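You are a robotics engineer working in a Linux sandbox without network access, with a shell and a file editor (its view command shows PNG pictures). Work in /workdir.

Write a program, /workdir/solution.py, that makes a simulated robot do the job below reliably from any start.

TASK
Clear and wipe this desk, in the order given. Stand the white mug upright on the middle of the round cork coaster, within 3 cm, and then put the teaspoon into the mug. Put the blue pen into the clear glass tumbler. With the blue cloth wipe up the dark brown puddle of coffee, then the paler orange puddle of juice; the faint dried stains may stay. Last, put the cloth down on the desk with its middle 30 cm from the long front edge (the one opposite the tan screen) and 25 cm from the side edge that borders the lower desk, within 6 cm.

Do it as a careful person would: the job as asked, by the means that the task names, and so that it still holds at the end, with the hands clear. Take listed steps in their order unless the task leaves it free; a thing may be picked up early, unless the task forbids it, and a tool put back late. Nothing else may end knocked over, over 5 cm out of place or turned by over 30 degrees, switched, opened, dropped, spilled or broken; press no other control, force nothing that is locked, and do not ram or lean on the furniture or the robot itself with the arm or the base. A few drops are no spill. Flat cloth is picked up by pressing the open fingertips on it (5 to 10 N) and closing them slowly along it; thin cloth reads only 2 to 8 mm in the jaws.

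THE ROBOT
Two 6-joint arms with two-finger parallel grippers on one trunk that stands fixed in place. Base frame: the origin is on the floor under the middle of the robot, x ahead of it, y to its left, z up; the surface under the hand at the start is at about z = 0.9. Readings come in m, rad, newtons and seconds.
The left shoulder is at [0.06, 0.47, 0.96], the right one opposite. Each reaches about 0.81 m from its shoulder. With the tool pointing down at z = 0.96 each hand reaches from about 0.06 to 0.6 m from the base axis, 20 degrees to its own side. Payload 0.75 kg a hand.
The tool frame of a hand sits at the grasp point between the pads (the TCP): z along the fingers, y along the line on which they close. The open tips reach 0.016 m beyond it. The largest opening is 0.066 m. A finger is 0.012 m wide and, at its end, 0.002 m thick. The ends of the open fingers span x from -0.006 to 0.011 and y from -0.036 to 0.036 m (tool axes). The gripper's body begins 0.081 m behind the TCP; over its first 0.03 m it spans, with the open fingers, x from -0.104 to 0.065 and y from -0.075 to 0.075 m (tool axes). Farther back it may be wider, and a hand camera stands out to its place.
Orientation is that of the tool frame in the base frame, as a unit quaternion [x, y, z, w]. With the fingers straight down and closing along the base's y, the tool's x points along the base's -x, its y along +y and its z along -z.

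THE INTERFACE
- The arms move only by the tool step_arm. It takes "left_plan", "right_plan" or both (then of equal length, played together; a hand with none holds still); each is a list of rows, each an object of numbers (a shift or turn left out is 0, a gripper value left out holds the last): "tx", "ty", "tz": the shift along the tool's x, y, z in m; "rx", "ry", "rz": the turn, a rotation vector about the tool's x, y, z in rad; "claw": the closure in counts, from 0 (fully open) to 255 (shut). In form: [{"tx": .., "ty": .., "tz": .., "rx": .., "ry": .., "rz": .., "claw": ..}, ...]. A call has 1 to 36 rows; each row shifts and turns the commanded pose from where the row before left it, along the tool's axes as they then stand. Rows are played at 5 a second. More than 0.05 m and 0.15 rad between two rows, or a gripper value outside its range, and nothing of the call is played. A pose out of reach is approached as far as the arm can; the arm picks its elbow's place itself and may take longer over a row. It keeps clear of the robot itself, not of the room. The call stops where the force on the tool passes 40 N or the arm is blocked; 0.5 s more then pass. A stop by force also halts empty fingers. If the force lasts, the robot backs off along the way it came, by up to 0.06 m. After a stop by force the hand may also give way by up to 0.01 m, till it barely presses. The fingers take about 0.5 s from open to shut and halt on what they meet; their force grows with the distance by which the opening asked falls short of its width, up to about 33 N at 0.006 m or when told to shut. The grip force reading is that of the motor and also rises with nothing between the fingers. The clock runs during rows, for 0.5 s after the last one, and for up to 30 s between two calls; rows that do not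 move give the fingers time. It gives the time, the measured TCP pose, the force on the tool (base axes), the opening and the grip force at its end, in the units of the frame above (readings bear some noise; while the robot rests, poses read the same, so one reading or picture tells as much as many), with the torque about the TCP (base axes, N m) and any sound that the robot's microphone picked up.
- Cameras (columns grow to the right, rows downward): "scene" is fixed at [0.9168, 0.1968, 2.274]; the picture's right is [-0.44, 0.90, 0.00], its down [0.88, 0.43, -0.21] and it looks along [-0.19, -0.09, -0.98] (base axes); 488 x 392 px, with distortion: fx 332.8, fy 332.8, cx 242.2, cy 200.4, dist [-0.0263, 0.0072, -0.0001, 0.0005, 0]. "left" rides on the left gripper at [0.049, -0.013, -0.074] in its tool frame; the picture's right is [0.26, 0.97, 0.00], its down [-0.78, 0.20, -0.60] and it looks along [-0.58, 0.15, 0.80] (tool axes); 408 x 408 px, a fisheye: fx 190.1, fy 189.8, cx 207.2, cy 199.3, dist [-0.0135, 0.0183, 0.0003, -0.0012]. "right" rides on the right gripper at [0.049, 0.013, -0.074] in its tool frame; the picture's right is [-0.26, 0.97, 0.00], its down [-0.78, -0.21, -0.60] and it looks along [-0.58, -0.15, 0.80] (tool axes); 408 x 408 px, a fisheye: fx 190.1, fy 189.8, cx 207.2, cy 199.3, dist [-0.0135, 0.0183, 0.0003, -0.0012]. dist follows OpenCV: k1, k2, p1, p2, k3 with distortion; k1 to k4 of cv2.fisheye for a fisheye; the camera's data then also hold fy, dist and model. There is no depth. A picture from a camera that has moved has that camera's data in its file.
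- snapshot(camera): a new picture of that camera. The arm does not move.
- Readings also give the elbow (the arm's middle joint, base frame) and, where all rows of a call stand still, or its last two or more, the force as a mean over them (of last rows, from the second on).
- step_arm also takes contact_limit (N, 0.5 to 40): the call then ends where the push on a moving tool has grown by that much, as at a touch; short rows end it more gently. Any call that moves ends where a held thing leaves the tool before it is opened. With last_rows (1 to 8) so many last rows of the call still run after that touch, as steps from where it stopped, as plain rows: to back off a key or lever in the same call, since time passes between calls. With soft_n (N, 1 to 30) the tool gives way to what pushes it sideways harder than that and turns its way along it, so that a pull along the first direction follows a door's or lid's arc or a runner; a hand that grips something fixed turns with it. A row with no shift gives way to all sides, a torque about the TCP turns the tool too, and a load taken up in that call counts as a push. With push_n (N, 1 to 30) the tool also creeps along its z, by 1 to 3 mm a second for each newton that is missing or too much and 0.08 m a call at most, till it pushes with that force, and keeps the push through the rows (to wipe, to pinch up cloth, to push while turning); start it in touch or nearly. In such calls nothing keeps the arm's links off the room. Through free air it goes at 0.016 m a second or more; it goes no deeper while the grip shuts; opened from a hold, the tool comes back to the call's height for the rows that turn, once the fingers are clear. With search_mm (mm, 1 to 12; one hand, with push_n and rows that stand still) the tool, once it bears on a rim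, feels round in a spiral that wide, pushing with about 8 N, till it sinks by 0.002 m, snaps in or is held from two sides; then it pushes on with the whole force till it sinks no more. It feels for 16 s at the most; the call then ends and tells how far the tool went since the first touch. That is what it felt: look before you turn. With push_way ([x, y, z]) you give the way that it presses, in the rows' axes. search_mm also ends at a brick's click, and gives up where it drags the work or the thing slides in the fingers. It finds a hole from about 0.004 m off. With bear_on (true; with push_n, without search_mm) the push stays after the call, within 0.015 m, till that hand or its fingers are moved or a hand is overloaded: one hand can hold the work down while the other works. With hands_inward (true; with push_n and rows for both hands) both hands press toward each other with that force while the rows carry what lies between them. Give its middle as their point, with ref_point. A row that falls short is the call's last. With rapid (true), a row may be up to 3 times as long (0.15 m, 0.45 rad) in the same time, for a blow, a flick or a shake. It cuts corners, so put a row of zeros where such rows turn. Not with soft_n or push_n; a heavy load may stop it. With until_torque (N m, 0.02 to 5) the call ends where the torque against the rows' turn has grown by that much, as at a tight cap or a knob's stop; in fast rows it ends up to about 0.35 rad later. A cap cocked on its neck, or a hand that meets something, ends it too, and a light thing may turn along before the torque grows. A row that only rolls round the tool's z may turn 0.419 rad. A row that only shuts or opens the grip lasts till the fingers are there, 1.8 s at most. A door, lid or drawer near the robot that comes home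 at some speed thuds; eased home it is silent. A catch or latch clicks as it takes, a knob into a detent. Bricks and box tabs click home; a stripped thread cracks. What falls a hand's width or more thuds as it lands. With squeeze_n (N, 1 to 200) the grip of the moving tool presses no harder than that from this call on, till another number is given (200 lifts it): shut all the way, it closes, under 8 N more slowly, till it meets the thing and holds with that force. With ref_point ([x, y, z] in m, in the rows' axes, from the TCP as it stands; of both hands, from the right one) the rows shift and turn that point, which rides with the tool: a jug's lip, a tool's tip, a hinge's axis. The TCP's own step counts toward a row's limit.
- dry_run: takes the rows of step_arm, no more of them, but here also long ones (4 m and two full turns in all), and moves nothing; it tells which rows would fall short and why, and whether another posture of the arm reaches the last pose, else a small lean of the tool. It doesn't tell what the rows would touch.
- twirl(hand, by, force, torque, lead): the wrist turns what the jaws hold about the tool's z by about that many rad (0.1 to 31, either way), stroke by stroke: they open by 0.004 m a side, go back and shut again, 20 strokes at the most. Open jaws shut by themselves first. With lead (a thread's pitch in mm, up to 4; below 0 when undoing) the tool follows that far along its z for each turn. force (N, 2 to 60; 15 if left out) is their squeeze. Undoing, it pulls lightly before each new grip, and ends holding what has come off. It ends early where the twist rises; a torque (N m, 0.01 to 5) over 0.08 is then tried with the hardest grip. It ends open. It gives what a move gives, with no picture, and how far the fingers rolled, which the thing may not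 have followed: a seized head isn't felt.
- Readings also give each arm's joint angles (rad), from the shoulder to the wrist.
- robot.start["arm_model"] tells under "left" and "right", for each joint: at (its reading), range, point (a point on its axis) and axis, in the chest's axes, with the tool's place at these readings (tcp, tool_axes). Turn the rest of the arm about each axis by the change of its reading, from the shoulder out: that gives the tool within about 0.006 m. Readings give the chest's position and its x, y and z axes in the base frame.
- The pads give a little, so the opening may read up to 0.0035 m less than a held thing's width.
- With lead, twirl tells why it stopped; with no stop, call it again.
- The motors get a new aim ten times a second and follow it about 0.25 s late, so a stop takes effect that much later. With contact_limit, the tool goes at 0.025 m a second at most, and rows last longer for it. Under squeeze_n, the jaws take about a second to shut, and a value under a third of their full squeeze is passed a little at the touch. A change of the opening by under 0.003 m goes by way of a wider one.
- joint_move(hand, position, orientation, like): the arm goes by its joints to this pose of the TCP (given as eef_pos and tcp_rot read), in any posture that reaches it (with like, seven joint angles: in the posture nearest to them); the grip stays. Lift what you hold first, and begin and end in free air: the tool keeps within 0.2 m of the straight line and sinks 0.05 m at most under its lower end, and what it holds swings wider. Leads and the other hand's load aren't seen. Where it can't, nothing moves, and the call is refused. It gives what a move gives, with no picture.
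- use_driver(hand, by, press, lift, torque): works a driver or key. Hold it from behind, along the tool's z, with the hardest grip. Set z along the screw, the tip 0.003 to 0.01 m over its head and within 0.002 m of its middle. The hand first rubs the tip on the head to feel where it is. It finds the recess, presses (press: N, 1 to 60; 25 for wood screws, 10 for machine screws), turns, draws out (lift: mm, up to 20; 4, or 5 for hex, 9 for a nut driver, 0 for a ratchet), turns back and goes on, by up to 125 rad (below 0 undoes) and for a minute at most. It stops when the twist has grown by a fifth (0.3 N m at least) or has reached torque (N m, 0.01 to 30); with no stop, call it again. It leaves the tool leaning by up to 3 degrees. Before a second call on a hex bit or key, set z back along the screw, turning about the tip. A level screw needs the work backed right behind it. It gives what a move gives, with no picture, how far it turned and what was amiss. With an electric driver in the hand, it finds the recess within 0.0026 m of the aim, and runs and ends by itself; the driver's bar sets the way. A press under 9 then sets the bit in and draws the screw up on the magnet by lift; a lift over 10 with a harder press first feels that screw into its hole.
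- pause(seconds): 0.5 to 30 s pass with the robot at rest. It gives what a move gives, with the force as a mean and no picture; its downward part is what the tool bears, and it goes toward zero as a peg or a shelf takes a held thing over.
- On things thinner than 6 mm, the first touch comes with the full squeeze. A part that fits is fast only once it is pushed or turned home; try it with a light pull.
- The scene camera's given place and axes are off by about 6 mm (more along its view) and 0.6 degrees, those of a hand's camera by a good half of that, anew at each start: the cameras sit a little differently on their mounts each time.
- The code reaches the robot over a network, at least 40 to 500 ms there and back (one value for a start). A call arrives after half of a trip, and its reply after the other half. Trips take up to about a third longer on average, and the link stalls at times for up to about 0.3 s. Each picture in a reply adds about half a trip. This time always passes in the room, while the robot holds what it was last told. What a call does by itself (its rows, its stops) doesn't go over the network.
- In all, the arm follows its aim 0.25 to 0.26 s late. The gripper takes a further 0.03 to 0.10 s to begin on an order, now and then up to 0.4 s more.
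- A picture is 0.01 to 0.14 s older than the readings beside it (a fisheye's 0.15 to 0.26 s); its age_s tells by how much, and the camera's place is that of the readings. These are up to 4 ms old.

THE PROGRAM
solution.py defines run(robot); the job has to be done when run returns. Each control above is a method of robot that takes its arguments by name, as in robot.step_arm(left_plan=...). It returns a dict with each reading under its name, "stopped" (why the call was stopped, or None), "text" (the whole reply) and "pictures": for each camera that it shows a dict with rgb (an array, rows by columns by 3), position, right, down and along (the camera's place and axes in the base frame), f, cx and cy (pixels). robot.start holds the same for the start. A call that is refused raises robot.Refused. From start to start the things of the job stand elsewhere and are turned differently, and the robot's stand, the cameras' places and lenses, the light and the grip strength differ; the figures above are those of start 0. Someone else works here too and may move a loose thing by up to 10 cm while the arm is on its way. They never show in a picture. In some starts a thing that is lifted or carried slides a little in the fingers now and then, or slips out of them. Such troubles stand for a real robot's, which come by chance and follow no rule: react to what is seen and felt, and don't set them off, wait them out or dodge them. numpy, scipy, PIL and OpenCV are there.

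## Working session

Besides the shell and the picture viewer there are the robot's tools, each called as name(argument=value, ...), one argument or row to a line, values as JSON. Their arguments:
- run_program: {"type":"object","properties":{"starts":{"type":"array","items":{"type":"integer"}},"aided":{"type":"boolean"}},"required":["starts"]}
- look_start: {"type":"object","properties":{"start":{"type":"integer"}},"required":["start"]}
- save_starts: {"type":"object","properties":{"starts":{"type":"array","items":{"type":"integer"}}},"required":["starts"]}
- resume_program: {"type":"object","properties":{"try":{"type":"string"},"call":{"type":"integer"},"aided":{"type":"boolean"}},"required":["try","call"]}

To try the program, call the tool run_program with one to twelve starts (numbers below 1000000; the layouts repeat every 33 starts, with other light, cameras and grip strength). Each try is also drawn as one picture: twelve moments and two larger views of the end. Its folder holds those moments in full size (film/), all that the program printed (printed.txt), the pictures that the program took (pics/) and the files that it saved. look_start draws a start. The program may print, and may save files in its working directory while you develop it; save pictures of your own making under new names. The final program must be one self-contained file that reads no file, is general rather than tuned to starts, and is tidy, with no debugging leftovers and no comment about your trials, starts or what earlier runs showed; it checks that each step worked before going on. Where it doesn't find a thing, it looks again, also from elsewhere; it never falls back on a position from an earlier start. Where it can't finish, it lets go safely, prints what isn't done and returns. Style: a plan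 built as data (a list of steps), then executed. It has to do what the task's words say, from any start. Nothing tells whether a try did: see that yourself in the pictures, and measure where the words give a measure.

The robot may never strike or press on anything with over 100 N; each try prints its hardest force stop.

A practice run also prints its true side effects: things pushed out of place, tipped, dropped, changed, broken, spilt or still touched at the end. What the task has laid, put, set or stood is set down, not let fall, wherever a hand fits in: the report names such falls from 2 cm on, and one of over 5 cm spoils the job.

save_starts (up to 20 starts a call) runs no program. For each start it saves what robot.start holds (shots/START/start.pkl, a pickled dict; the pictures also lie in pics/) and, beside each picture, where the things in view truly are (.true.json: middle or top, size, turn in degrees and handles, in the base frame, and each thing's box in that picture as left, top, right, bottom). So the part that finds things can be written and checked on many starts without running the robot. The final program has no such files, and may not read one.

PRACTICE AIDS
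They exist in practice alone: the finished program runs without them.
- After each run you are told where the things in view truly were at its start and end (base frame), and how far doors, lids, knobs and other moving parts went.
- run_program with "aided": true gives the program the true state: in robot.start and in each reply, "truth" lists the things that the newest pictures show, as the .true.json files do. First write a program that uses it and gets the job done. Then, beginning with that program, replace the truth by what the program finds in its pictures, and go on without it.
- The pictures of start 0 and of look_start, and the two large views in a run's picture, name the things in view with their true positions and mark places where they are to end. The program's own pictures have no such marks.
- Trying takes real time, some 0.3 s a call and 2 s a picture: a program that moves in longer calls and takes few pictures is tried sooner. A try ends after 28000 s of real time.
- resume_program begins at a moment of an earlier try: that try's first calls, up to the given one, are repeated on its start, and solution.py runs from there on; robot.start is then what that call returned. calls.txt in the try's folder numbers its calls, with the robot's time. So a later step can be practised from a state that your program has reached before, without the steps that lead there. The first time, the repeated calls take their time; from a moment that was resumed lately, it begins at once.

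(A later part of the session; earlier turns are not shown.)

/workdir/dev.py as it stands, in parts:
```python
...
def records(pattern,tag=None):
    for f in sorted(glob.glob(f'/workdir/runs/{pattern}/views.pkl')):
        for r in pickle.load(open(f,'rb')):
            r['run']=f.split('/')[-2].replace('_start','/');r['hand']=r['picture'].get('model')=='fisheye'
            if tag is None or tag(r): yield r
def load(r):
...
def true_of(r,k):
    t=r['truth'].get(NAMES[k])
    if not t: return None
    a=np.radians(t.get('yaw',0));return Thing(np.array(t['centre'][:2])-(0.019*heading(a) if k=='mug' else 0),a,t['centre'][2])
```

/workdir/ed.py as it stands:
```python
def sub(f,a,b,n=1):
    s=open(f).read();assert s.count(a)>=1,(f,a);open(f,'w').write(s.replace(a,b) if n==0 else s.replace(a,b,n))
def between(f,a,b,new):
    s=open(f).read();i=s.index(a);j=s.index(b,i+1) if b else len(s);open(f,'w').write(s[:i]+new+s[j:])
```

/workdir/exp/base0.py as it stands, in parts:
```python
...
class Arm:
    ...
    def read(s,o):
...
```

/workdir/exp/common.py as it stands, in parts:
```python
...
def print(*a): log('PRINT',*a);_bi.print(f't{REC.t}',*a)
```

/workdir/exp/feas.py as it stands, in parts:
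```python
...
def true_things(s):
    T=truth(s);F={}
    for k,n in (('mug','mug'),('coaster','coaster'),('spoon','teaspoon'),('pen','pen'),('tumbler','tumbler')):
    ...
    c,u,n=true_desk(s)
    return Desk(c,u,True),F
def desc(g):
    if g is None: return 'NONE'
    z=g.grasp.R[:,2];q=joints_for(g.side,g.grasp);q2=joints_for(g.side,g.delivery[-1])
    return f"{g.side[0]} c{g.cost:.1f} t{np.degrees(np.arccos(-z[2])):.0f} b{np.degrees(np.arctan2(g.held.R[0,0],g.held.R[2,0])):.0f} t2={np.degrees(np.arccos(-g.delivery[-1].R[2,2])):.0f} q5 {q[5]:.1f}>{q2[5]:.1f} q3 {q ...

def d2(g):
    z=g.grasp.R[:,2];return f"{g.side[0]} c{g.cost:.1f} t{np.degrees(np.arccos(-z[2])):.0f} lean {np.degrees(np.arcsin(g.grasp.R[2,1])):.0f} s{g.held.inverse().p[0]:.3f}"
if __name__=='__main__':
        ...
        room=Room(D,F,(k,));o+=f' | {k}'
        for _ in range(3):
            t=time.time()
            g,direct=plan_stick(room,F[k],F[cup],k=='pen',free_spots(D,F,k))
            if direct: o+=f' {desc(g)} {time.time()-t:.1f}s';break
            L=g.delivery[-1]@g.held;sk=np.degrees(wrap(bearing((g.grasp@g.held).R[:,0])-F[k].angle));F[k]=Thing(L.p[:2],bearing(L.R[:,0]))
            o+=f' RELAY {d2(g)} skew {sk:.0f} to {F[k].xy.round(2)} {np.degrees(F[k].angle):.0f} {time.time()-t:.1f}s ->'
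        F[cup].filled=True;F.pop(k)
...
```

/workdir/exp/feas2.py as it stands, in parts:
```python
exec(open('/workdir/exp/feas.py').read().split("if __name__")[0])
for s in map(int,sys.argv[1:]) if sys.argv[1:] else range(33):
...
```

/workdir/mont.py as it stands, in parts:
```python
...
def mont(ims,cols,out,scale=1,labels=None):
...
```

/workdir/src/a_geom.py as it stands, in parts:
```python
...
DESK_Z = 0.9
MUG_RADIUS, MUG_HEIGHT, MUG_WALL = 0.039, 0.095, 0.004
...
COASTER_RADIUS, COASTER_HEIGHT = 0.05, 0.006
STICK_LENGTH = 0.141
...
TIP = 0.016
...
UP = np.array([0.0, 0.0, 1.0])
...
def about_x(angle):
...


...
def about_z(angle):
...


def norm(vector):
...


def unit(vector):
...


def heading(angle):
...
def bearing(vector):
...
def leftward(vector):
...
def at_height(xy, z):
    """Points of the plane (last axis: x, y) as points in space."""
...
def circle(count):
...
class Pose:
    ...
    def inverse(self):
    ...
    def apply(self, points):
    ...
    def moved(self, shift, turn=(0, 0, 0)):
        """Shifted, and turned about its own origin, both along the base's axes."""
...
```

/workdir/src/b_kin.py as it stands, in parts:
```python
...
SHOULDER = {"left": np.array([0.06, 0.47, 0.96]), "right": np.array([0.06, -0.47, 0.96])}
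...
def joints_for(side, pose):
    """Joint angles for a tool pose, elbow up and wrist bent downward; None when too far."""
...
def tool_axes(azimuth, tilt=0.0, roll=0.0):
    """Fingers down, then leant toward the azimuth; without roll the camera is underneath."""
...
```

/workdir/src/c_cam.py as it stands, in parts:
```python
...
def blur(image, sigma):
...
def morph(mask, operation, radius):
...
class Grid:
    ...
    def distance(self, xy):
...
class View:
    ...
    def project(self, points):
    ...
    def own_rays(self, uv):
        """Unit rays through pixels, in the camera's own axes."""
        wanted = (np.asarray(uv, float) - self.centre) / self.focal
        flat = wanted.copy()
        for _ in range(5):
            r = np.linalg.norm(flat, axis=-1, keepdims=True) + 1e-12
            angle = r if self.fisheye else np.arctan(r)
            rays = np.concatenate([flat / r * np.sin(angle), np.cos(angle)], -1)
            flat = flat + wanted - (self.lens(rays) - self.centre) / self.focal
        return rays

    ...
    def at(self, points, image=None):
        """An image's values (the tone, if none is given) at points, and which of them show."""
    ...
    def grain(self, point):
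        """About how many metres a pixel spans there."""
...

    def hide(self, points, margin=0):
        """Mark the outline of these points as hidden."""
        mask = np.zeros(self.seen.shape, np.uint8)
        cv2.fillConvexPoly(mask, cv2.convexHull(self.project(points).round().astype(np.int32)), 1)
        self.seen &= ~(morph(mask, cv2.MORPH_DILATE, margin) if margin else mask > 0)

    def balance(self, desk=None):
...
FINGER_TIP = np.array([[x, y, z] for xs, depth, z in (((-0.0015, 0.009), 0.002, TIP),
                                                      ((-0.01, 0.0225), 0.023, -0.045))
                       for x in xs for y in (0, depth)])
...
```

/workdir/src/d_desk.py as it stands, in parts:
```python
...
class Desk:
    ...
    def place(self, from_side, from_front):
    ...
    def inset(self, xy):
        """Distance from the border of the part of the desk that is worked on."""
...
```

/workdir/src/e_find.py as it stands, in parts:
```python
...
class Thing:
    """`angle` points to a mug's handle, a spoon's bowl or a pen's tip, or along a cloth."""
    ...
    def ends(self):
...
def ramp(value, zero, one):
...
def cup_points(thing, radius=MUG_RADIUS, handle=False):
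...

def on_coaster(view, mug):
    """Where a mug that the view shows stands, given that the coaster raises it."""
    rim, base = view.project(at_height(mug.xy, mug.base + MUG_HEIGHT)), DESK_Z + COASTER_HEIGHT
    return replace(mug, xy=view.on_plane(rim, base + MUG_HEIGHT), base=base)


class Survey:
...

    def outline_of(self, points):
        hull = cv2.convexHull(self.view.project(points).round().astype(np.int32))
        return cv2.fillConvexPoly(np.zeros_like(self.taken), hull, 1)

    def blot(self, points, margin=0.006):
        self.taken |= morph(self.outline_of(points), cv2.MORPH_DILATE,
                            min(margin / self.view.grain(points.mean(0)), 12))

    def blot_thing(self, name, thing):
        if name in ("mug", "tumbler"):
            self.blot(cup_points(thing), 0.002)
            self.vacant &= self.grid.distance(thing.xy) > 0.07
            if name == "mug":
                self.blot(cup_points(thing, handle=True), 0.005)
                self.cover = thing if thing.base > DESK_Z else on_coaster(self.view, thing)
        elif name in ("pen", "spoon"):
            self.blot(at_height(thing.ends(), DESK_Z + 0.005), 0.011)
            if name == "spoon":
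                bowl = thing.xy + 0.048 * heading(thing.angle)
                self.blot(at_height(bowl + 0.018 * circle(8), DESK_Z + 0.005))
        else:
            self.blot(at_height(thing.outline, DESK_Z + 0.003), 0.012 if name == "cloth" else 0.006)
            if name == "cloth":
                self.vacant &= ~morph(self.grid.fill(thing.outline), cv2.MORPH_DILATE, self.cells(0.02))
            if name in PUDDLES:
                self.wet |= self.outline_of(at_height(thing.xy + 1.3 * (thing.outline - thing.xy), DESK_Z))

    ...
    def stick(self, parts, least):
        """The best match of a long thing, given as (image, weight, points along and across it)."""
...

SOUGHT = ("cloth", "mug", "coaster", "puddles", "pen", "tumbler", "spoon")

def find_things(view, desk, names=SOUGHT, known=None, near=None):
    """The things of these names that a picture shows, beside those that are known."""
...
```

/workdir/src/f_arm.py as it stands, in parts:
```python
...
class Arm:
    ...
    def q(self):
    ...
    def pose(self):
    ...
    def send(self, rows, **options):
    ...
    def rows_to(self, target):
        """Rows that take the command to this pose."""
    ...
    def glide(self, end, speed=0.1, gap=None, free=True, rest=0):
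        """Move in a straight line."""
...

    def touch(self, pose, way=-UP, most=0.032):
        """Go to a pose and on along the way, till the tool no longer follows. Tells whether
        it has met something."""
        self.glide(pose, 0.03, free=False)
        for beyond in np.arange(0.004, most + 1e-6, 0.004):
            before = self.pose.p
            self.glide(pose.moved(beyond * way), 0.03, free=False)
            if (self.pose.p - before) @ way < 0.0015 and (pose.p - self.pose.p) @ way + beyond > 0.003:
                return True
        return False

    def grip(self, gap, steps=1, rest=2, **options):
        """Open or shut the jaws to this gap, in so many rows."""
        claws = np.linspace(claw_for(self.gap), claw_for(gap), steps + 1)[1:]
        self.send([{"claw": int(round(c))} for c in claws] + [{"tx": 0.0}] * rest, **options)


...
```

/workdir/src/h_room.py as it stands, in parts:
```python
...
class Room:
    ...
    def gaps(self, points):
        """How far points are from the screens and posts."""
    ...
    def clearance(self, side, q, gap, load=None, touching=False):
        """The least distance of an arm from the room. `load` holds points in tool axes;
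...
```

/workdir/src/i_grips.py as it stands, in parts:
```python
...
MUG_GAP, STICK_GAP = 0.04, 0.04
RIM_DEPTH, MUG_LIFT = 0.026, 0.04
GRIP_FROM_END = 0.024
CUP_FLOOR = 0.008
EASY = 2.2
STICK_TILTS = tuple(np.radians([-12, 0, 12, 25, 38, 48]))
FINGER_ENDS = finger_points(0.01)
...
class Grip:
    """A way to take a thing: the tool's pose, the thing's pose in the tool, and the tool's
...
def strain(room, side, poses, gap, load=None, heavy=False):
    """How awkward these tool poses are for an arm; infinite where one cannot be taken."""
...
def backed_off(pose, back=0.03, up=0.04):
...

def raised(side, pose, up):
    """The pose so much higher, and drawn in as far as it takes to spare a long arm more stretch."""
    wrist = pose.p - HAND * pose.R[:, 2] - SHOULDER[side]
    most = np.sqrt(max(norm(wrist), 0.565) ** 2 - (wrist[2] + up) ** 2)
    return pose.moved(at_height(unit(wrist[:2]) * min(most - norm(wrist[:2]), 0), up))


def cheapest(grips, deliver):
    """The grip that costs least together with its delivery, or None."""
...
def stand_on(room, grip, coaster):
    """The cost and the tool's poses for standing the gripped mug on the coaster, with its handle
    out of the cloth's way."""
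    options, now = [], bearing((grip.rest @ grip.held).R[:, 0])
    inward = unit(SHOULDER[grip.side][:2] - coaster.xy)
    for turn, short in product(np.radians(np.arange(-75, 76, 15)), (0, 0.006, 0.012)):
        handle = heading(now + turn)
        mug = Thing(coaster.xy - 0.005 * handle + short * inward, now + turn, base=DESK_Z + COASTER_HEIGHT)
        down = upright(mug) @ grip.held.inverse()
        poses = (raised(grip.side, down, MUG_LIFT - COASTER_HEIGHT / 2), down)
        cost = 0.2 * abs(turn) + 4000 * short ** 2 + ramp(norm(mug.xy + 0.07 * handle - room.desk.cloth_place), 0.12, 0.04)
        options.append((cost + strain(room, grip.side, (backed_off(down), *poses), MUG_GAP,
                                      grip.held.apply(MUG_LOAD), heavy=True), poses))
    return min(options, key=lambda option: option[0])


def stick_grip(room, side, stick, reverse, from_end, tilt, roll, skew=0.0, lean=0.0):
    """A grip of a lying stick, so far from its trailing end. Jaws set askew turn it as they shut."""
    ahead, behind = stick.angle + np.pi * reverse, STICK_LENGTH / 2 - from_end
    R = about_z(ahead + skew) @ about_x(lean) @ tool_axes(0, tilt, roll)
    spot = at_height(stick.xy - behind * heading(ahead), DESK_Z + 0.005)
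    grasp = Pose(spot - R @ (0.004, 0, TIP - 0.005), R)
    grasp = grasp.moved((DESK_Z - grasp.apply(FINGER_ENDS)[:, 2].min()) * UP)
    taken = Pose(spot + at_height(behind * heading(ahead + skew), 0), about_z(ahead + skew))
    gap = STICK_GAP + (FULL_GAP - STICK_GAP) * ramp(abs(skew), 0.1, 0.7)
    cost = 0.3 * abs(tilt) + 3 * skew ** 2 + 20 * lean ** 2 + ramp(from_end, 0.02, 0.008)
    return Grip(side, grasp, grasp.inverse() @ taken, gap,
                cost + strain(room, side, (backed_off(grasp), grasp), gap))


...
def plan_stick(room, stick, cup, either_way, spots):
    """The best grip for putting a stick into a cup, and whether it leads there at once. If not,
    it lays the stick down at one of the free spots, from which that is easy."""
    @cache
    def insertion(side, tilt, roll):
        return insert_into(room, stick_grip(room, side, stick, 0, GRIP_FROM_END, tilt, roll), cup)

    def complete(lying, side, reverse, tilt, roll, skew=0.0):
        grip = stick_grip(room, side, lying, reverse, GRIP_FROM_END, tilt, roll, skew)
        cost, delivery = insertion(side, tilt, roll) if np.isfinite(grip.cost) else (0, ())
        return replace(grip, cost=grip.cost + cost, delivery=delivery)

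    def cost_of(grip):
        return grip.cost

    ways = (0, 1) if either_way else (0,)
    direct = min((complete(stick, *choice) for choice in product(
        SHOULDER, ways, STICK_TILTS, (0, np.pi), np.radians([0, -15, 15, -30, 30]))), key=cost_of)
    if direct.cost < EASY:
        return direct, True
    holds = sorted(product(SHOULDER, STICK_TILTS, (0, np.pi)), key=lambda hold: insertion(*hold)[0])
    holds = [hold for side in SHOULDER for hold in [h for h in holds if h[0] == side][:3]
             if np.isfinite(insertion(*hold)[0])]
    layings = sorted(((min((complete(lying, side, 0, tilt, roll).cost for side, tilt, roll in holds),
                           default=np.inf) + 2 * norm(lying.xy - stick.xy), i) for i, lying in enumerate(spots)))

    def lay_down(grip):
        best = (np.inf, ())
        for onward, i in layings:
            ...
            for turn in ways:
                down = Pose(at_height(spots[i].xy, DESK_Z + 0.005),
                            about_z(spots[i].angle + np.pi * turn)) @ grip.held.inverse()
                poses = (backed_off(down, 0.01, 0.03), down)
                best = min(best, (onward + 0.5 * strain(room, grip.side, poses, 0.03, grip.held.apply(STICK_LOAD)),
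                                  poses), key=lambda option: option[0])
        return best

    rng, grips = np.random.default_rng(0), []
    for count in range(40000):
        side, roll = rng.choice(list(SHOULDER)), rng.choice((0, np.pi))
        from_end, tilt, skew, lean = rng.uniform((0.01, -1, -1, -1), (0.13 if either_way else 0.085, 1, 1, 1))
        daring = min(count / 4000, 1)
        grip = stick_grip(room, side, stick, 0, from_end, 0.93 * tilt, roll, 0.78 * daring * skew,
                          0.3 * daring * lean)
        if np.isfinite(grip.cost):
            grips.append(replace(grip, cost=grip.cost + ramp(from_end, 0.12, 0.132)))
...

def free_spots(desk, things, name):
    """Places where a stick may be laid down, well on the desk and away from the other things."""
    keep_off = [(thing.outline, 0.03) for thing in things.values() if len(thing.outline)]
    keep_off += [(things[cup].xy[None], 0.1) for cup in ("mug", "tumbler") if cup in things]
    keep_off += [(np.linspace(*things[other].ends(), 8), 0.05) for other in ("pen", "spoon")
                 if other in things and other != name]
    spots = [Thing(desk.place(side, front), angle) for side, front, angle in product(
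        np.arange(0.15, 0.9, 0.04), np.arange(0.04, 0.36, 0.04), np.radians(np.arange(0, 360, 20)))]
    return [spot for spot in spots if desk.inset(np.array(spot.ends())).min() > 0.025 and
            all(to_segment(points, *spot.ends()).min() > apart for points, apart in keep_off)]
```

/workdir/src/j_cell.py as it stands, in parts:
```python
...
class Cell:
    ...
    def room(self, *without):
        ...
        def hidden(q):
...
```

View /workdir/v/a.png

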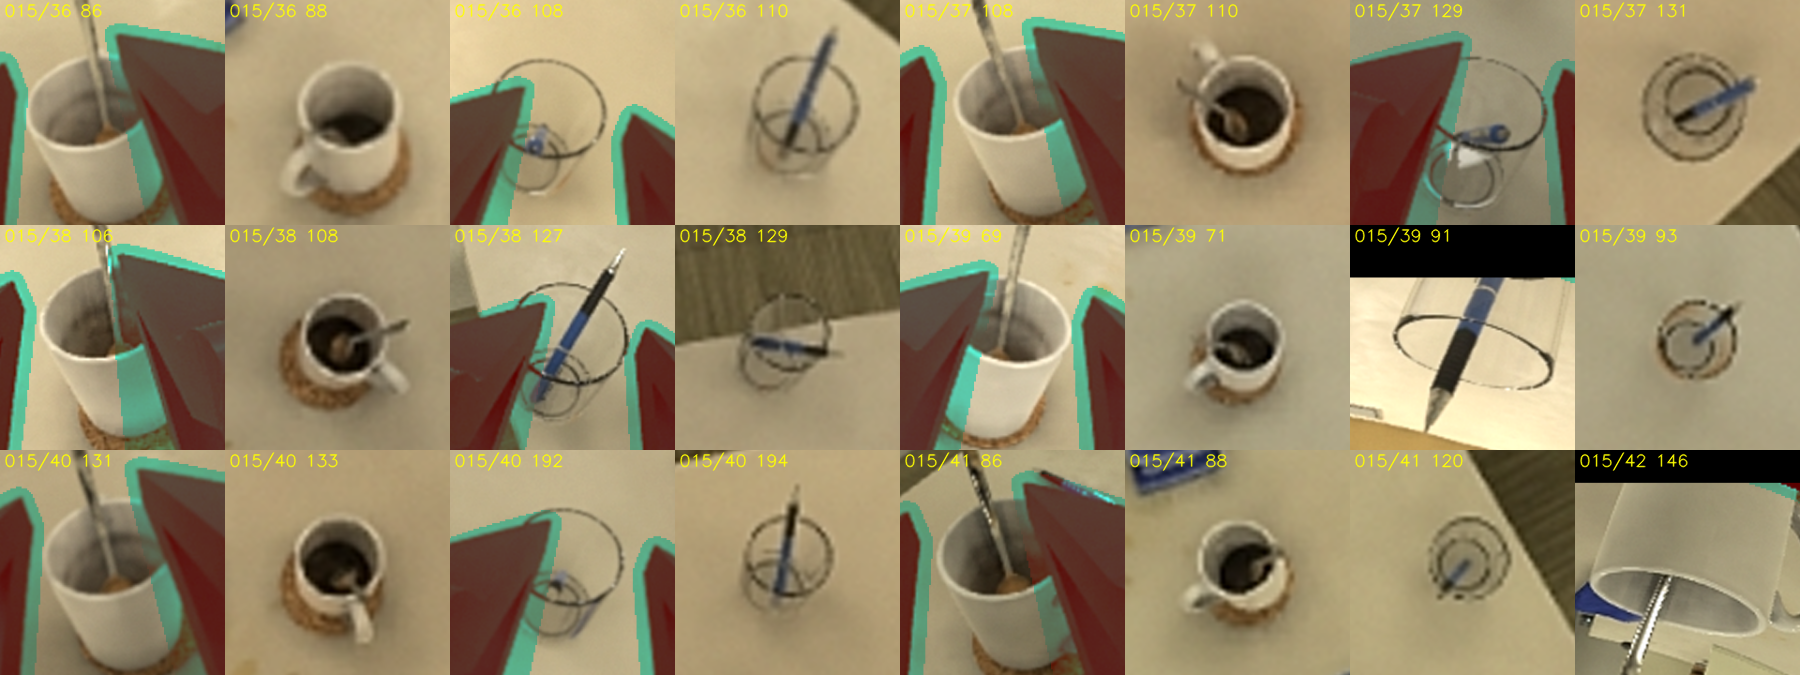

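```bash
cd /workdir && python - <<'E'
from ed import *
sub('src/e_find.py','''SOUGHT = (''','''def stands_out(view, name, cup):
    """How clearly a picture shows a spoon or pen that leans in a cup, about 0 to 1."""
    rim = at_height(cup.xy + 0.032 * circle(72), cup.base + MUG_HEIGHT)[:, None]
    feet = at_height(cup.xy + np.vstack([[0, 0], 0.012 * circle(6), 0.024 * circle(12)]), cup.base + 0.008)
    along = (rim - feet) / np.linalg.norm(rim - feet, axis=-1, keepdims=True)
    points = (feet[:, None] + np.linspace(0.02 if name == "pen" else 0.07, 0.13, 14)[:, None] * along[:, :, None])
    across = np.cross(along, unit(rim.mean((0, 1)) - view.pose.p))[:, :, None]
    across *= (0.008 + view.grain(rim[0, 0])) / np.linalg.norm(across, axis=-1, keepdims=True)
    tone, seen = view.at(np.stack([points, points + across, points - across]))
    if name == "pen":
        line = ramp(tone[1:, ..., 1].min(0) - tone[0, ..., 1], 0.1, 0.35) * (tone[0, ..., 1] < -0.15)
    else:
        line = ramp(np.maximum(tone[1:, ..., 0].min(0) - tone[0, ..., 0], tone[0, ..., 0] - tone[1:, ..., 0].max(0)), 0.04, 0.2)
    return float((line * seen.all(0)).mean(-1).max())


SOUGHT = (''')
E
cat > exp/evalstand.py <<'E'
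exec(open('/workdir/dev.py').read())
S={};seen=Counter()
for r in records(sys.argv[1],lambda r:r['desk'] and not r['load'] and 'calib' not in r['tag'] and 'find_the' not in r['tag']):
    v=None
    for n,c in(('spoon','mug'),('pen','tumbler')):
        T=true_of(r,c);t=true_of(r,n)
        if T is None or t is None or r['truth'][c]['tilt']>10: continue
        inside=norm(t.xy-T.xy)<0.04 and t.score>0.94
        if inside!=(n in r['in_cups']): continue
        if r['hand'] and (norm(r['pose'][0][:2]-T.xy)>0.3 or r['pose'][0][2]<1.05): continue
        key=(r['run'],n,r['hand'],inside);seen[key]+=1
        if seen[key]>(3 if r['hand'] else 1): continue
        if v is None: v,D,F=load(r)
        if c=='mug' and T.score>0.951: T.base=0.906
        if v.at(at_height(T.xy+0.037*circle(32),0.995))[1].mean()<0.5: continue
        S.setdefault(key[1:],[]).append((round(stands_out(v,n,T),2),f"{r['run']}:{r['call']}"))
for k in sorted(S): s=sorted(S[k],reverse=not k[2]);print(k,len(s),'median',s[len(s)//2][0],*s[:5])
E
python exp/evalstand.py '01[35]*'
```

```text
('pen', False, False) 23 median 0.0 (0.13, '015/40:33') (0.0, '015/57:20') (0.0, '015/46:33') (0.0, '015/43:33') (0.0, '015/42:33')
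('pen', False, True) 9 median 0.59 (0.27, '015/41:120') (0.49, '015/39:93') (0.56, '015/46:91') (0.58, '015/40:194') (0.59, '015/36:110')
('pen', True, False) 7 median 0.0 (0.03, '013/10:73') (0.02, '015/57:37') (0.01, '015/43:50') (0.0, '015/46:68') (0.0, '015/43:58')
('pen', True, True) 8 median 0.54 (0.08, '015/40:192') (0.24, '015/46:89') (0.29, '015/37:129') (0.53, '015/39:91') (0.54, '015/38:127')
('spoon', False, False) 23 median 1.0 (1.0, '015/57:20') (1.0, '015/46:33') (1.0, '015/43:33') (1.0, '015/40:33') (1.0, '015/39:33')
('spoon', False, True) 11 median 1.0 (0.26, '015/42:148') (1.0, '013/6:136') (1.0, '015/36:88') (1.0, '015/37:110') (1.0, '015/38:108')
('spoon', True, False) 42 median 0.98 (1.0, '015/57:22') (1.0, '015/42:37') (1.0, '015/41:35') (1.0, '015/40:35') (1.0, '013/9:73')
('spoon', True, True) 13 median 0.81 (0.35, '015/46:68') (0.46, '015/38:106') (0.48, '013/6:134') (0.55, '015/36:86') (0.68, '015/57:55')
```

```bash
cd /workdir && python - <<'E'
from ed import *
between('src/e_find.py','def stands_out(','SOUGHT = (','''def change_at(before, after, cup):
    """By how much (in square metres of a plain mark) a cup's inside and the space above it differ
    between two pictures of the fixed camera."""
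    top = at_height(cup.xy + 0.055 * circle(12), cup.base + STICK_LENGTH)
    region = after.outline_of(np.vstack([cup_points(cup), top])) & before.seen & after.seen
    change = blur(after.tone[..., 0] - before.tone[..., 0], 0.6)
    return float((ramp(np.abs(change - blur(change, 3)), 0.06, 0.2) * region).sum()) * after.grain(top[0]) ** 2


''')
f='src/e_find.py'
between(f,'    def outline_of(self','    def blot(self','')
sub(f,'self.outline_of(','self.view.outline_of(',0)
sub('src/c_cam.py','''    def hide(self, points, margin=0):
        """Mark the outline of these points as hidden."""
        mask = np.zeros(self.seen.shape, np.uint8)
        cv2.fillConvexPoly(mask, cv2.convexHull(self.project(points).round().astype(np.int32)), 1)
        self.seen &= ~(morph(mask, cv2.MORPH_DILATE, margin) if margin else mask > 0)
''','''    def outline_of(self, points):
        """The pixels within the convex outline of these points."""
        hull = cv2.convexHull(self.project(points).round().astype(np.int32))
        return cv2.fillConvexPoly(np.zeros(self.seen.shape, np.uint8), hull, 1) > 0

    def hide(self, points, margin):
        self.seen &= ~morph(self.outline_of(points), cv2.MORPH_DILATE, margin)
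''')
E
cat > exp/evalstand.py <<'E'
exec(open('/workdir/dev.py').read())
S={};prev=None
for r in records(sys.argv[1],lambda r:r['desk'] and not r['load'] and 'survey' in r['tag']):
    v,D,F=load(r)
    if prev and prev[0]['run']==r['run']:
      for n,c in(('spoon','mug'),('pen','tumbler')):
        T=true_of(r,c);T0=true_of(prev[0],c)
        if T is None or T0 is None or norm(T.xy-T0.xy)>0.004: continue
        new=(n in r['in_cups']) and (n not in prev[0]['in_cups'])
        o=''
        if n in r['in_cups']:
            G=find_things(v,D,[k for k in SOUGHT if k not in r['in_cups'] ]);
            if c in G: G[c].filled=True
            g=find_things(v,D,[n],G).get(n)
            if g: S.setdefault((n,'lying',False),[]).append((round(float(g.score),2),f"{r['run']}:{r['call']}"))
        S.setdefault((n,'change',new),[]).append((round(change_at(prev[1],v,T)*1e6),f"{r['run']}:{r['call']}"))
    prev=(r,v)
for k in sorted(S): s=sorted(S[k],reverse=not k[2]);print(k,len(s),'median',s[len(s)//2][0],*s[:7])
E
python - <<'E'
from ed import *
sub('/workdir/src/e_find.py','''            self.vacant &= self.grid.distance(thing.xy) > 0.07
''','''            self.vacant &= self.grid.distance(thing.xy) > 0.07
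            if thing.filled:
                self.blot(cup_room(thing))
''')
sub('/workdir/src/e_find.py','''    top = at_height(cup.xy + 0.055 * circle(12), cup.base + STICK_LENGTH)
    region = after.outline_of(np.vstack([cup_points(cup), top])) & before.seen & after.seen
''','''    region = after.outline_of(cup_room(cup)) & before.seen & after.seen
''')
sub('/workdir/src/e_find.py','after.grain(top[0])','after.grain(at_height(cup.xy, 1))')
sub('/workdir/src/e_find.py','''def on_coaster(''','''def cup_room(cup):
    """Points around a cup and whatever may lean in it."""
    return np.vstack([cup_points(cup), at_height(cup.xy + 0.055 * circle(12), cup.base + STICK_LENGTH)])


def on_coaster(''')
E
python exp/evalstand.py '01[35]*'
```

```text
('pen', 'change', False) 114 median 0 (1832, '015/40:156') (42, '015/57:70') (4, '015/35:93') (3, '015/42:54') (3, '015/35:81') (0, '015/57:57') (0, '015/57:35')
('pen', 'change', True) 9 median 1404 (424, '015/41:120') (602, '015/43:159') (884, '015/37:131') (1003, '015/39:93') (1404, '015/38:129') (1515, '015/36:110') (1604, '015/57:91')
('spoon', 'change', False) 64 median 0 (2010, '013/12:127') (1127, '013/11:128') (47, '015/35:67') (45, '013/9:99') (20, '015/46:91') (2, '015/40:84') (2, '015/40:145')
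('spoon', 'change', True) 11 median 1286 (83, '015/42:148') (553, '015/36:88') (1216, '015/37:110') (1233, '015/57:57') (1279, '015/41:88') (1286, '015/39:71') (1407, '013/6:136')
```

```bash
cd /workdir && python - <<'E'
from ed import *
f='src/f_arm.py'
between(f,'    def touch(self','    def grip(self','''    def touch(self, pose, way=-UP, ease=True):
        """Go to a pose and on along the way, till the tool no longer follows or is pushed back.
        Tells whether it has met something; `ease` then takes the push off again."""
        friction = max(-self.force @ way, 6.5)
        for beyond in np.arange(0, 0.034, 0.003):
            before = self.pose.p
            self.glide(pose.moved(beyond * way), 0.03, free=False)
            short = (pose.p - self.pose.p) @ way + beyond
            stalled = (self.pose.p - before) @ way < 0.0012 and short > 0.004
            if stalled or (short > 0.0015 and -self.force @ way > friction + 6):
                if ease:
                    self.send(self.rows_to(self.command.moved(-min(short - 0.001, 0.004) * way)))
                return True
        return False

''')
f='src/i_grips.py'
sub(f,'RIM_DEPTH, MUG_LIFT = 0.026, 0.04','RIM_DEPTH = 0.03')
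sub(f,'''def raised(side, pose, up):''','''def mug_lift(pose):
    """How far to lift a mug with the tool in this pose: so little that it lands on its foot if it
    slips, and more for leaning fingers, from which it hangs askew."""
    return 0.017 + 0.008 * ramp(np.arccos(-pose.R[2, 2]), 0.5, 1.0)


def raised(side, pose, up):''')
sub(f,'MUG_LIFT - COASTER_HEIGHT / 2','mug_lift(down) - COASTER_HEIGHT + 0.001')
sub(f,'''    spot = at_height(stick.xy - behind * heading(ahead), DESK_Z + 0.005)
    grasp = Pose(spot - R @ (0.004, 0, TIP - 0.005), R)
    grasp = grasp.moved((DESK_Z - grasp.apply(FINGER_ENDS)[:, 2].min()) * UP)
''','''    spot = at_height(stick.xy - behind * heading(ahead), DESK_Z + 0.005)
    grasp = fingertips_at(spot, R)
''')
sub(f,'''def stick_grip(''','''def fingertips_at(spot, R):
    """The tool's pose with these axes and the ends of the fingers on the desk at that spot."""
    pose = Pose(at_height(spot, DESK_Z + 0.005) - R @ (0.004, 0, TIP - 0.005), R)
    return pose.moved((DESK_Z - pose.apply(FINGER_ENDS)[:, 2].min()) * UP)


def stick_grip(''')
sub(f,'''def free_spots(''','''def plan_rake(room, stick):
    """A stroke of the shut fingertips that draws one end of a far stick toward a shoulder."""
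    strokes = []
    for side, end, swing, tilt in product(SHOULDER, (-1, 1), np.radians([0, -15, 15]),
                                          np.radians([15, 25, 33, 40, 45, 50, 54])):
        spot, across = stick.xy + end * 0.045 * heading(stick.angle), leftward(heading(stick.angle))
        outward = unit(spot - SHOULDER[side][:2])
        draw = -across * np.sign(across @ outward)
        start = fingertips_at(spot - (0.012 + 0.012 * tilt) * draw, tool_axes(bearing(outward) + swing, tilt))
        finish = start.moved(at_height(0.08 * draw, 0))
        cost = tilt + 3 * (1 + draw @ outward) + 3 * ramp(room.desk.inset(spot + 0.07 * draw), 0.03, -0.01)
        cost += strain(room, side, (backed_off(start), start, finish), 0.0)
        strokes.append(Grip(side, start, start.inverse(), 0.0, cost, (finish,)))
    return cheapest(strokes, lambda stroke: (0, stroke.delivery))


def free_spots(''')
sub(f,'''    """The best grip for putting a stick into a cup, and whether it leads there at once. If not,
    it lays the stick down at one of the free spots, from which that is easy."""''','''    """The best grip for putting a stick into a cup, and what it does: "insert" it at once, "relay"
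    it to one of the free spots from which that is easy, or "rake" it nearer."""''')
sub(f,'        return direct, True\n','        return direct, "insert"\n')
between(f,'    rng, grips = np.random','def plan_rake','''    grips = [stick_grip(room, side, stick, *choice) for side, *choice in product(
        SHOULDER, (0, 1), (0.018, 0.04, 0.07), STICK_TILTS[1:], (0, np.pi), np.radians([0, -12, 12, -24, 24]))
        if either_way or not choice[0] or choice[1] > 0.06]
    relay = cheapest(sorted(grips, key=cost_of)[:12], lay_down)
    if min(direct.cost, relay.cost if relay else np.inf) > AWKWARD and (rake := plan_rake(room, stick)):
        return rake, "rake"
    if relay and relay.cost < direct.cost + 1:
        return relay, "relay"
    return (direct if np.isfinite(direct.cost) else None), "insert"


''')
sub(f,'EASY = 2.2','EASY, AWKWARD = 2.2, 3.6')
sub(f,'roll, skew=0.0, lean=0.0):','roll, skew=0.0):')
sub(f,'about_z(ahead + skew) @ about_x(lean) @ tool_axes(0, tilt, roll)','tool_axes(ahead + skew, tilt, roll)')
sub(f,' + 20 * lean ** 2 + ramp(from_end',' + ramp(from_end')
sub('exp/feas.py',"""            if direct: o+=f' {desc(g)} {time.time()-t:.1f}s';break
""","""            if direct=='insert': o+=f' {desc(g)}';break
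            if direct=='rake':
                o+=f' RAKE {d2(g)} ->';tip=g.grasp.p[:2];a=heading(F[k].angle);a=a*np.sign(a@(tip-F[k].xy));piv=F[k].xy-0.03*a;d=unit((g.delivery[0].p-g.grasp.p)[:2]);b=unit(a*0.75+d*0.66)
                F[k]=Thing(piv+0.03*b,bearing(b*np.sign(a@heading(F[k].angle))));continue
""")
sub('exp/feas.py'," to {F[k].xy.round(2)} {np.degrees(F[k].angle):.0f} {time.time()-t:.1f}s ->"," {time.time()-t:.0f}s ->")
sub('exp/feas.py',""" b{np.degrees(np.arctan2(g.held.R[0,0],g.held.R[2,0])):.0f} t2={np.degrees(np.arccos(-g.delivery[-1].R[2,2])):.0f} q5 {q[5]:.1f}>{q2[5]:.1f} q3 {q[3]:.1f}>{q2[3]:.1f}""","")
sub('exp/feas.py'," lean {np.degrees(np.arcsin(g.grasp.R[2,1])):.0f} s{g.held.inverse().p[0]:.3f}","")
E
time python exp/feas.py
```

```text
 0 | spoon l c1.7 t12 | pen l c1.1 t38
 1 | spoon RELAY r c2.0 t25 skew 168 2s -> r c0.7 t12 | pen NONE
 2 | spoon RELAY l c1.8 t38 skew -180 1s -> r c1.0 t12 | pen l c0.8 t25
 3 | spoon RELAY r c2.6 t25 skew -12 1s -> r c0.7 t12 | pen l c1.4 t38
 4 | spoon RELAY l c1.5 t38 skew 0 2s -> r c0.8 t25 | pen l c0.7 t12
 5 | spoon RELAY l c1.8 t38 skew -180 1s -> r c1.0 t12 | pen l c0.8 t25
 6 | spoon l c1.1 t12 | pen l c1.2 t12
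 7 | spoon r c1.9 t38 | pen RAKE l c3.5 t40 -> l c1.5 t38
 8 | spoon RELAY l c1.8 t25 skew 180 2s -> r c0.7 t12 | pen l c0.7 t38
 9 | spoon l c0.7 t12 | pen l c0.6 t12
10 | spoon l c1.2 t12 | pen l c0.9 t25
11 | spoon RELAY l c1.7 t25 skew 180 2s -> r c0.9 t25 | pen l c0.8 t25
12 | spoon r c1.9 t38 | pen l c0.8 t25
13 | spoon l c1.4 t25 | pen l c0.9 t12
14 | spoon RELAY r c1.1 t38 skew -180 1s -> r c0.8 t25 | pen l c0.9 t25
15 | spoon r c0.8 t38 | pen RAKE r c2.6 t45 -> RELAY r c1.6 t38 skew 0 1s -> l c0.8 t25
16 | spoon r c0.7 t12 | pen l c0.7 t12
17 | spoon RELAY l c2.9 t38 skew -168 2s -> r c0.9 t38 | pen l c0.7 t12
18 | spoon RELAY l c1.8 t25 skew 0 1s -> r c0.9 t38 | pen l c0.8 t25
19 | spoon RELAY l c1.5 t25 skew 180 2s -> r c0.9 t25 | pen l c1.1 t25
20 | spoon RELAY l c1.9 t25 skew 0 2s -> r c0.8 t25 | pen l c0.7 t25
21 | spoon RELAY l c1.5 t25 skew 0 1s -> r c0.9 t25 | pen l c0.7 t25
22 | spoon l c1.6 t12 | pen l c0.9 t12
23 | spoon l c1.6 t12 | pen l c1.9 t38
24 | spoon r c0.7 t12 | pen r c1.0 t25
25 | spoon RELAY l c1.4 t25 skew -180 1s -> r c0.9 t25 | pen RAKE l c3.0 t50 -> l c1.4 t38
26 | spoon RELAY r c1.7 t12 skew -180 1s -> r c0.7 t12 | pen l c1.0 t25
27 | spoon RELAY r c1.0 t25 skew -180 2s -> r c0.7 t12 | pen l c0.7 t25
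28 | spoon RELAY l c2.3 t25 skew 0 1s -> r c0.9 t25 | pen l c1.2 t38
29 | spoon RELAY l c1.7 t25 skew 180 1s -> r c0.9 t25 | pen l c1.3 t38
30 | spoon r c1.1 t12 | pen RELAY r c3.2 t48 skew 0 2s -> r c0.9 t12
31 | spoon r c0.9 t25 | pen NONE
32 | spoon RELAY l c1.6 t25 skew 0 2s -> r c0.7 t12 | pen l c1.7 t38
real	1m6.810s
user	1m6.221s
sys	0m0.054s
```

```bash
cd /workdir && cat > exp/t.py <<'E'
__name__='x';exec(open('/workdir/exp/feas.py').read())
ims=[]
for s in (1,31,25,7):
    D,F=true_things(s);F['mug']=Thing(F['coaster'].xy,F['mug'].angle-0.2);im=np.full((450,450,3),255,np.uint8)
    px=lambda p:np.round(np.stack([225-np.asarray(p)[...,1]*800,760-np.asarray(p)[...,0]*800],-1)).astype(np.int32)
    cv2.polylines(im,[px(D.place(np.array([0,1.2]),0.))],False,(0,0,0))
    for h in SHOULDER:
        for r in(0.65,0.7,0.75): cv2.polylines(im,[px(SHOULDER[h][:2]+r*circle(200))],True,(200,200,200) if h=='left' else (200,200,255))
    for k in('mug','tumbler'): cv2.polylines(im,[px(F[k].xy+0.039*circle(30))],True,(0,120,0) if k=='mug' else (200,120,0),2)
    cv2.polylines(im,[px(np.array(F['pen'].ends()))],False,(255,0,0),4)
    ims.append(im)
    print(s,[[round(norm(e-SHOULDER[h][:2]),3) for e in F['pen'].ends()] for h in SHOULDER])
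mont(ims,4,'v/a.png',1,(1,31,25,7))
E
python exp/t.py
```

```text
1 [[0.742, 0.693], [0.738, 0.855]]
31 [[0.711, 0.658], [0.889, 0.75]]
25 [[0.743, 0.732], [0.917, 0.78]]
7 [[0.681, 0.649], [0.875, 0.734]]
```

View /workdir/v/a.png

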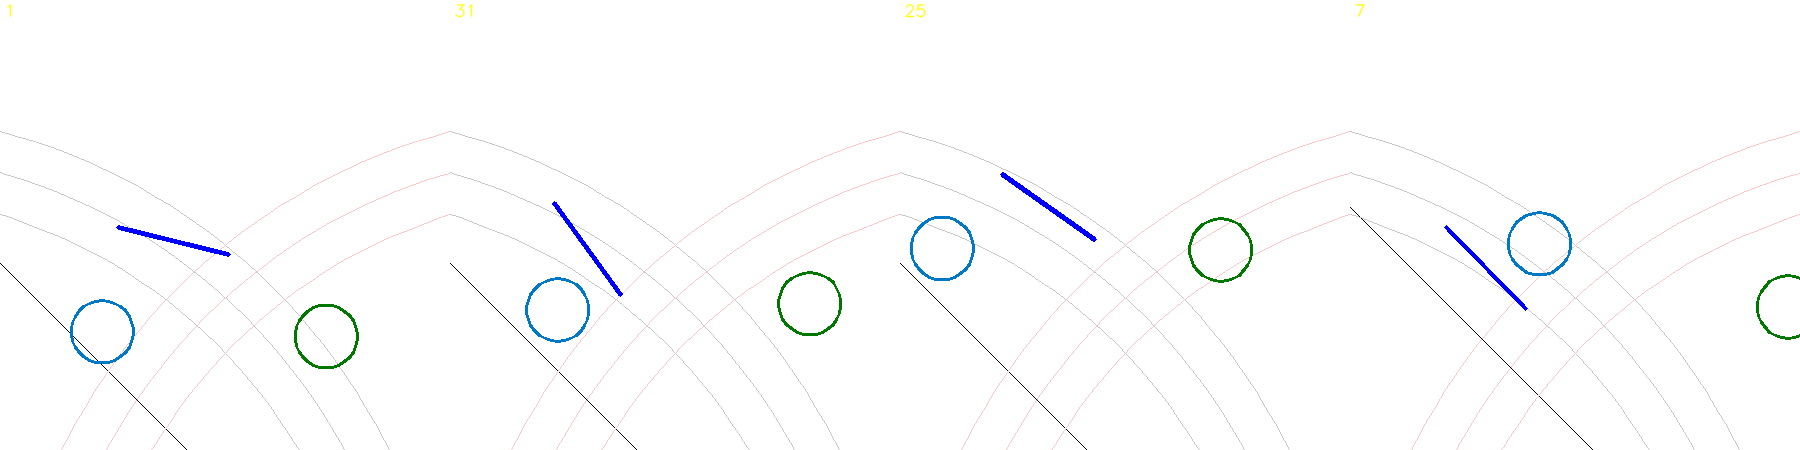

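```bash
cd /workdir && python - <<'E'
from ed import *
f='src/i_grips.py'
between(f,'def plan_rake(','def free_spots(','''def pushed(stick, at, shift):
    """Where a stick comes to lie when a point so far from its middle is pushed along."""
    spot, angle = stick.xy + at * heading(stick.angle), stick.angle
    for _ in range(8):
        angle += at * (shift / 8) @ leftward(heading(angle)) / (at ** 2 + STICK_LENGTH ** 2 / 12)
    return Thing(spot + shift - at * heading(angle), angle)


def plan_nudge(room, stick, prospect):
    """A stroke of the shut fingertips that brings a stick to lie where its prospect is better."""
    rng, strokes = np.random.default_rng(0), []
    edges = np.vstack(np.linspace(*np.split(FINGER_TIP, 2), 25))
    for _ in range(12000):
        side, sign = rng.choice(list(SHOULDER)), rng.choice((-1, 1))
        at, slant, length, swing, tilt, roll = rng.uniform((-0.05, -0.7, 0.04, -0.5, 0.2, -1.2),
                                                           (0.05, 0.7, 0.09, 0.5, 0.95, 1.2))
        spot, push = stick.xy + at * heading(stick.angle), sign * leftward(heading(stick.angle))
        start = fingertips_at(spot, tool_axes(bearing(spot - SHOULDER[side][:2]) + swing, tilt, roll))
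        near = start.apply(edges)
        start = start.moved(at_height(-push * (((near[near[:, 2] < DESK_Z + 0.01, :2] - spot) @ push).max() + 0.011), 0))
        shift = length * heading(bearing(push) + slant)
        finish, lying = start.moved(at_height(shift + 0.006 * push, 0)), pushed(stick, at, shift)
        cost = strain(room, side, (start, backed_off(start), finish, backed_off(finish, 0.0)), 0.0)
        if np.isfinite(cost) and room.desk.inset(np.array(lying.ends())).min() > 0.015 and \\
                room.gaps(at_height(np.linspace(*lying.ends(), 8), DESK_Z + 0.005)).min() > 0.012:
            strokes.append(Grip(side, start, start.inverse(), 0.0, 0.5 * cost + slant ** 2 + prospect(lying), (finish,)))
        if len(strokes) == 70:
            break
    return min(strokes, key=lambda stroke: stroke.cost, default=None)


''')
between(f,'    grips = [stick_grip(room, side, stick, *choice)','def pushed','''    def picks(lying, ends=(0.018, 0.04, 0.07), rolls=(0, np.pi), skews=(0, -12, 12, -24, 24)):
        return sorted((stick_grip(room, side, lying, reverse, from_end, *choice) for side, reverse, from_end, *choice
                       in product(SHOULDER, (0, 1), ends, STICK_TILTS[1:], rolls, np.radians(skews))
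                       if either_way or not reverse or from_end > 0.06), key=cost_of)

    def prospect(lying):
        nearest = min(norm(end - shoulder[:2]) for end in lying.ends() for shoulder in SHOULDER.values())
        cramped = ramp(room.gaps(at_height(lying.ends(), DESK_Z + 0.05)).min(), 0.12, 0.0)
        return min(picks(lying, (GRIP_FROM_END,), (0,), (0, -15, 15))[0].cost, 4) + 10 * nearest + cramped

    relay = cheapest(picks(stick)[:12], lay_down)
    if min(direct.cost, relay.cost if relay else np.inf) > AWKWARD and (nudge := plan_nudge(room, stick, prospect)):
        return nudge, "nudge"
    if relay and relay.cost < direct.cost + 1:
        return relay, "relay"
    return (direct if np.isfinite(direct.cost) else None), "insert"


''')
sub(f,'or "rake" it nearer','or "nudge" it')
sub(f,"strokes.append(Grip(side, start, start.inverse(), 0.0, 0.5 * cost + slant ** 2 + prospect(lying), (finish,)))","strokes.append(Grip(side, start, start.inverse(), 0.0, 0.5 * cost + slant ** 2 + prospect(lying), (finish,)));strokes[-1].lying=lying;strokes[-1].info=np.round([at,slant,length,swing,roll,cost,min(room.clearance(side,joints_for(side,p),0,touching=True) for p in (start,finish))],3)")
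between('exp/feas.py',"            if direct=='rake':","            L=g.delivery","""            if direct=='nudge':
                o+=f' NUDGE {d2(g)} {g.info} {time.time()-t:.0f}s ->';F[k]=g.lying;continue
""")
sub('exp/feas.py','for _ in range(3):','for _ in range(5):')
E
time python exp/feas.py 1 7 15 25 31 | cut -d'|' -f3
```

```text
 pen NUDGE l c13.0 t53 [-0.018  0.503  0.064  0.455  0.703  3.023  0.01 ] 4s -> NUDGE l c7.3 t46 [-0.031  0.179  0.084  0.384 -0.897  1.661  0.012] 6s -> l c0.9 t25
 pen NUDGE l c7.9 t32 [ 0.046 -0.681  0.043 -0.187  0.983  1.134  0.014] 5s -> l c1.2 t25
 pen NUDGE l c6.4 t41 [ 0.021 -0.032  0.069  0.205  1.086  0.498  0.022] 2s -> l c0.7 t25
 pen NUDGE l c8.2 t51 [ 0.028  0.227  0.086 -0.04   0.43   2.477  0.01 ] 4s -> l c0.9 t38
 pen NONE
real	0m34.796s
user	0m34.694s
sys	0m0.075s
```

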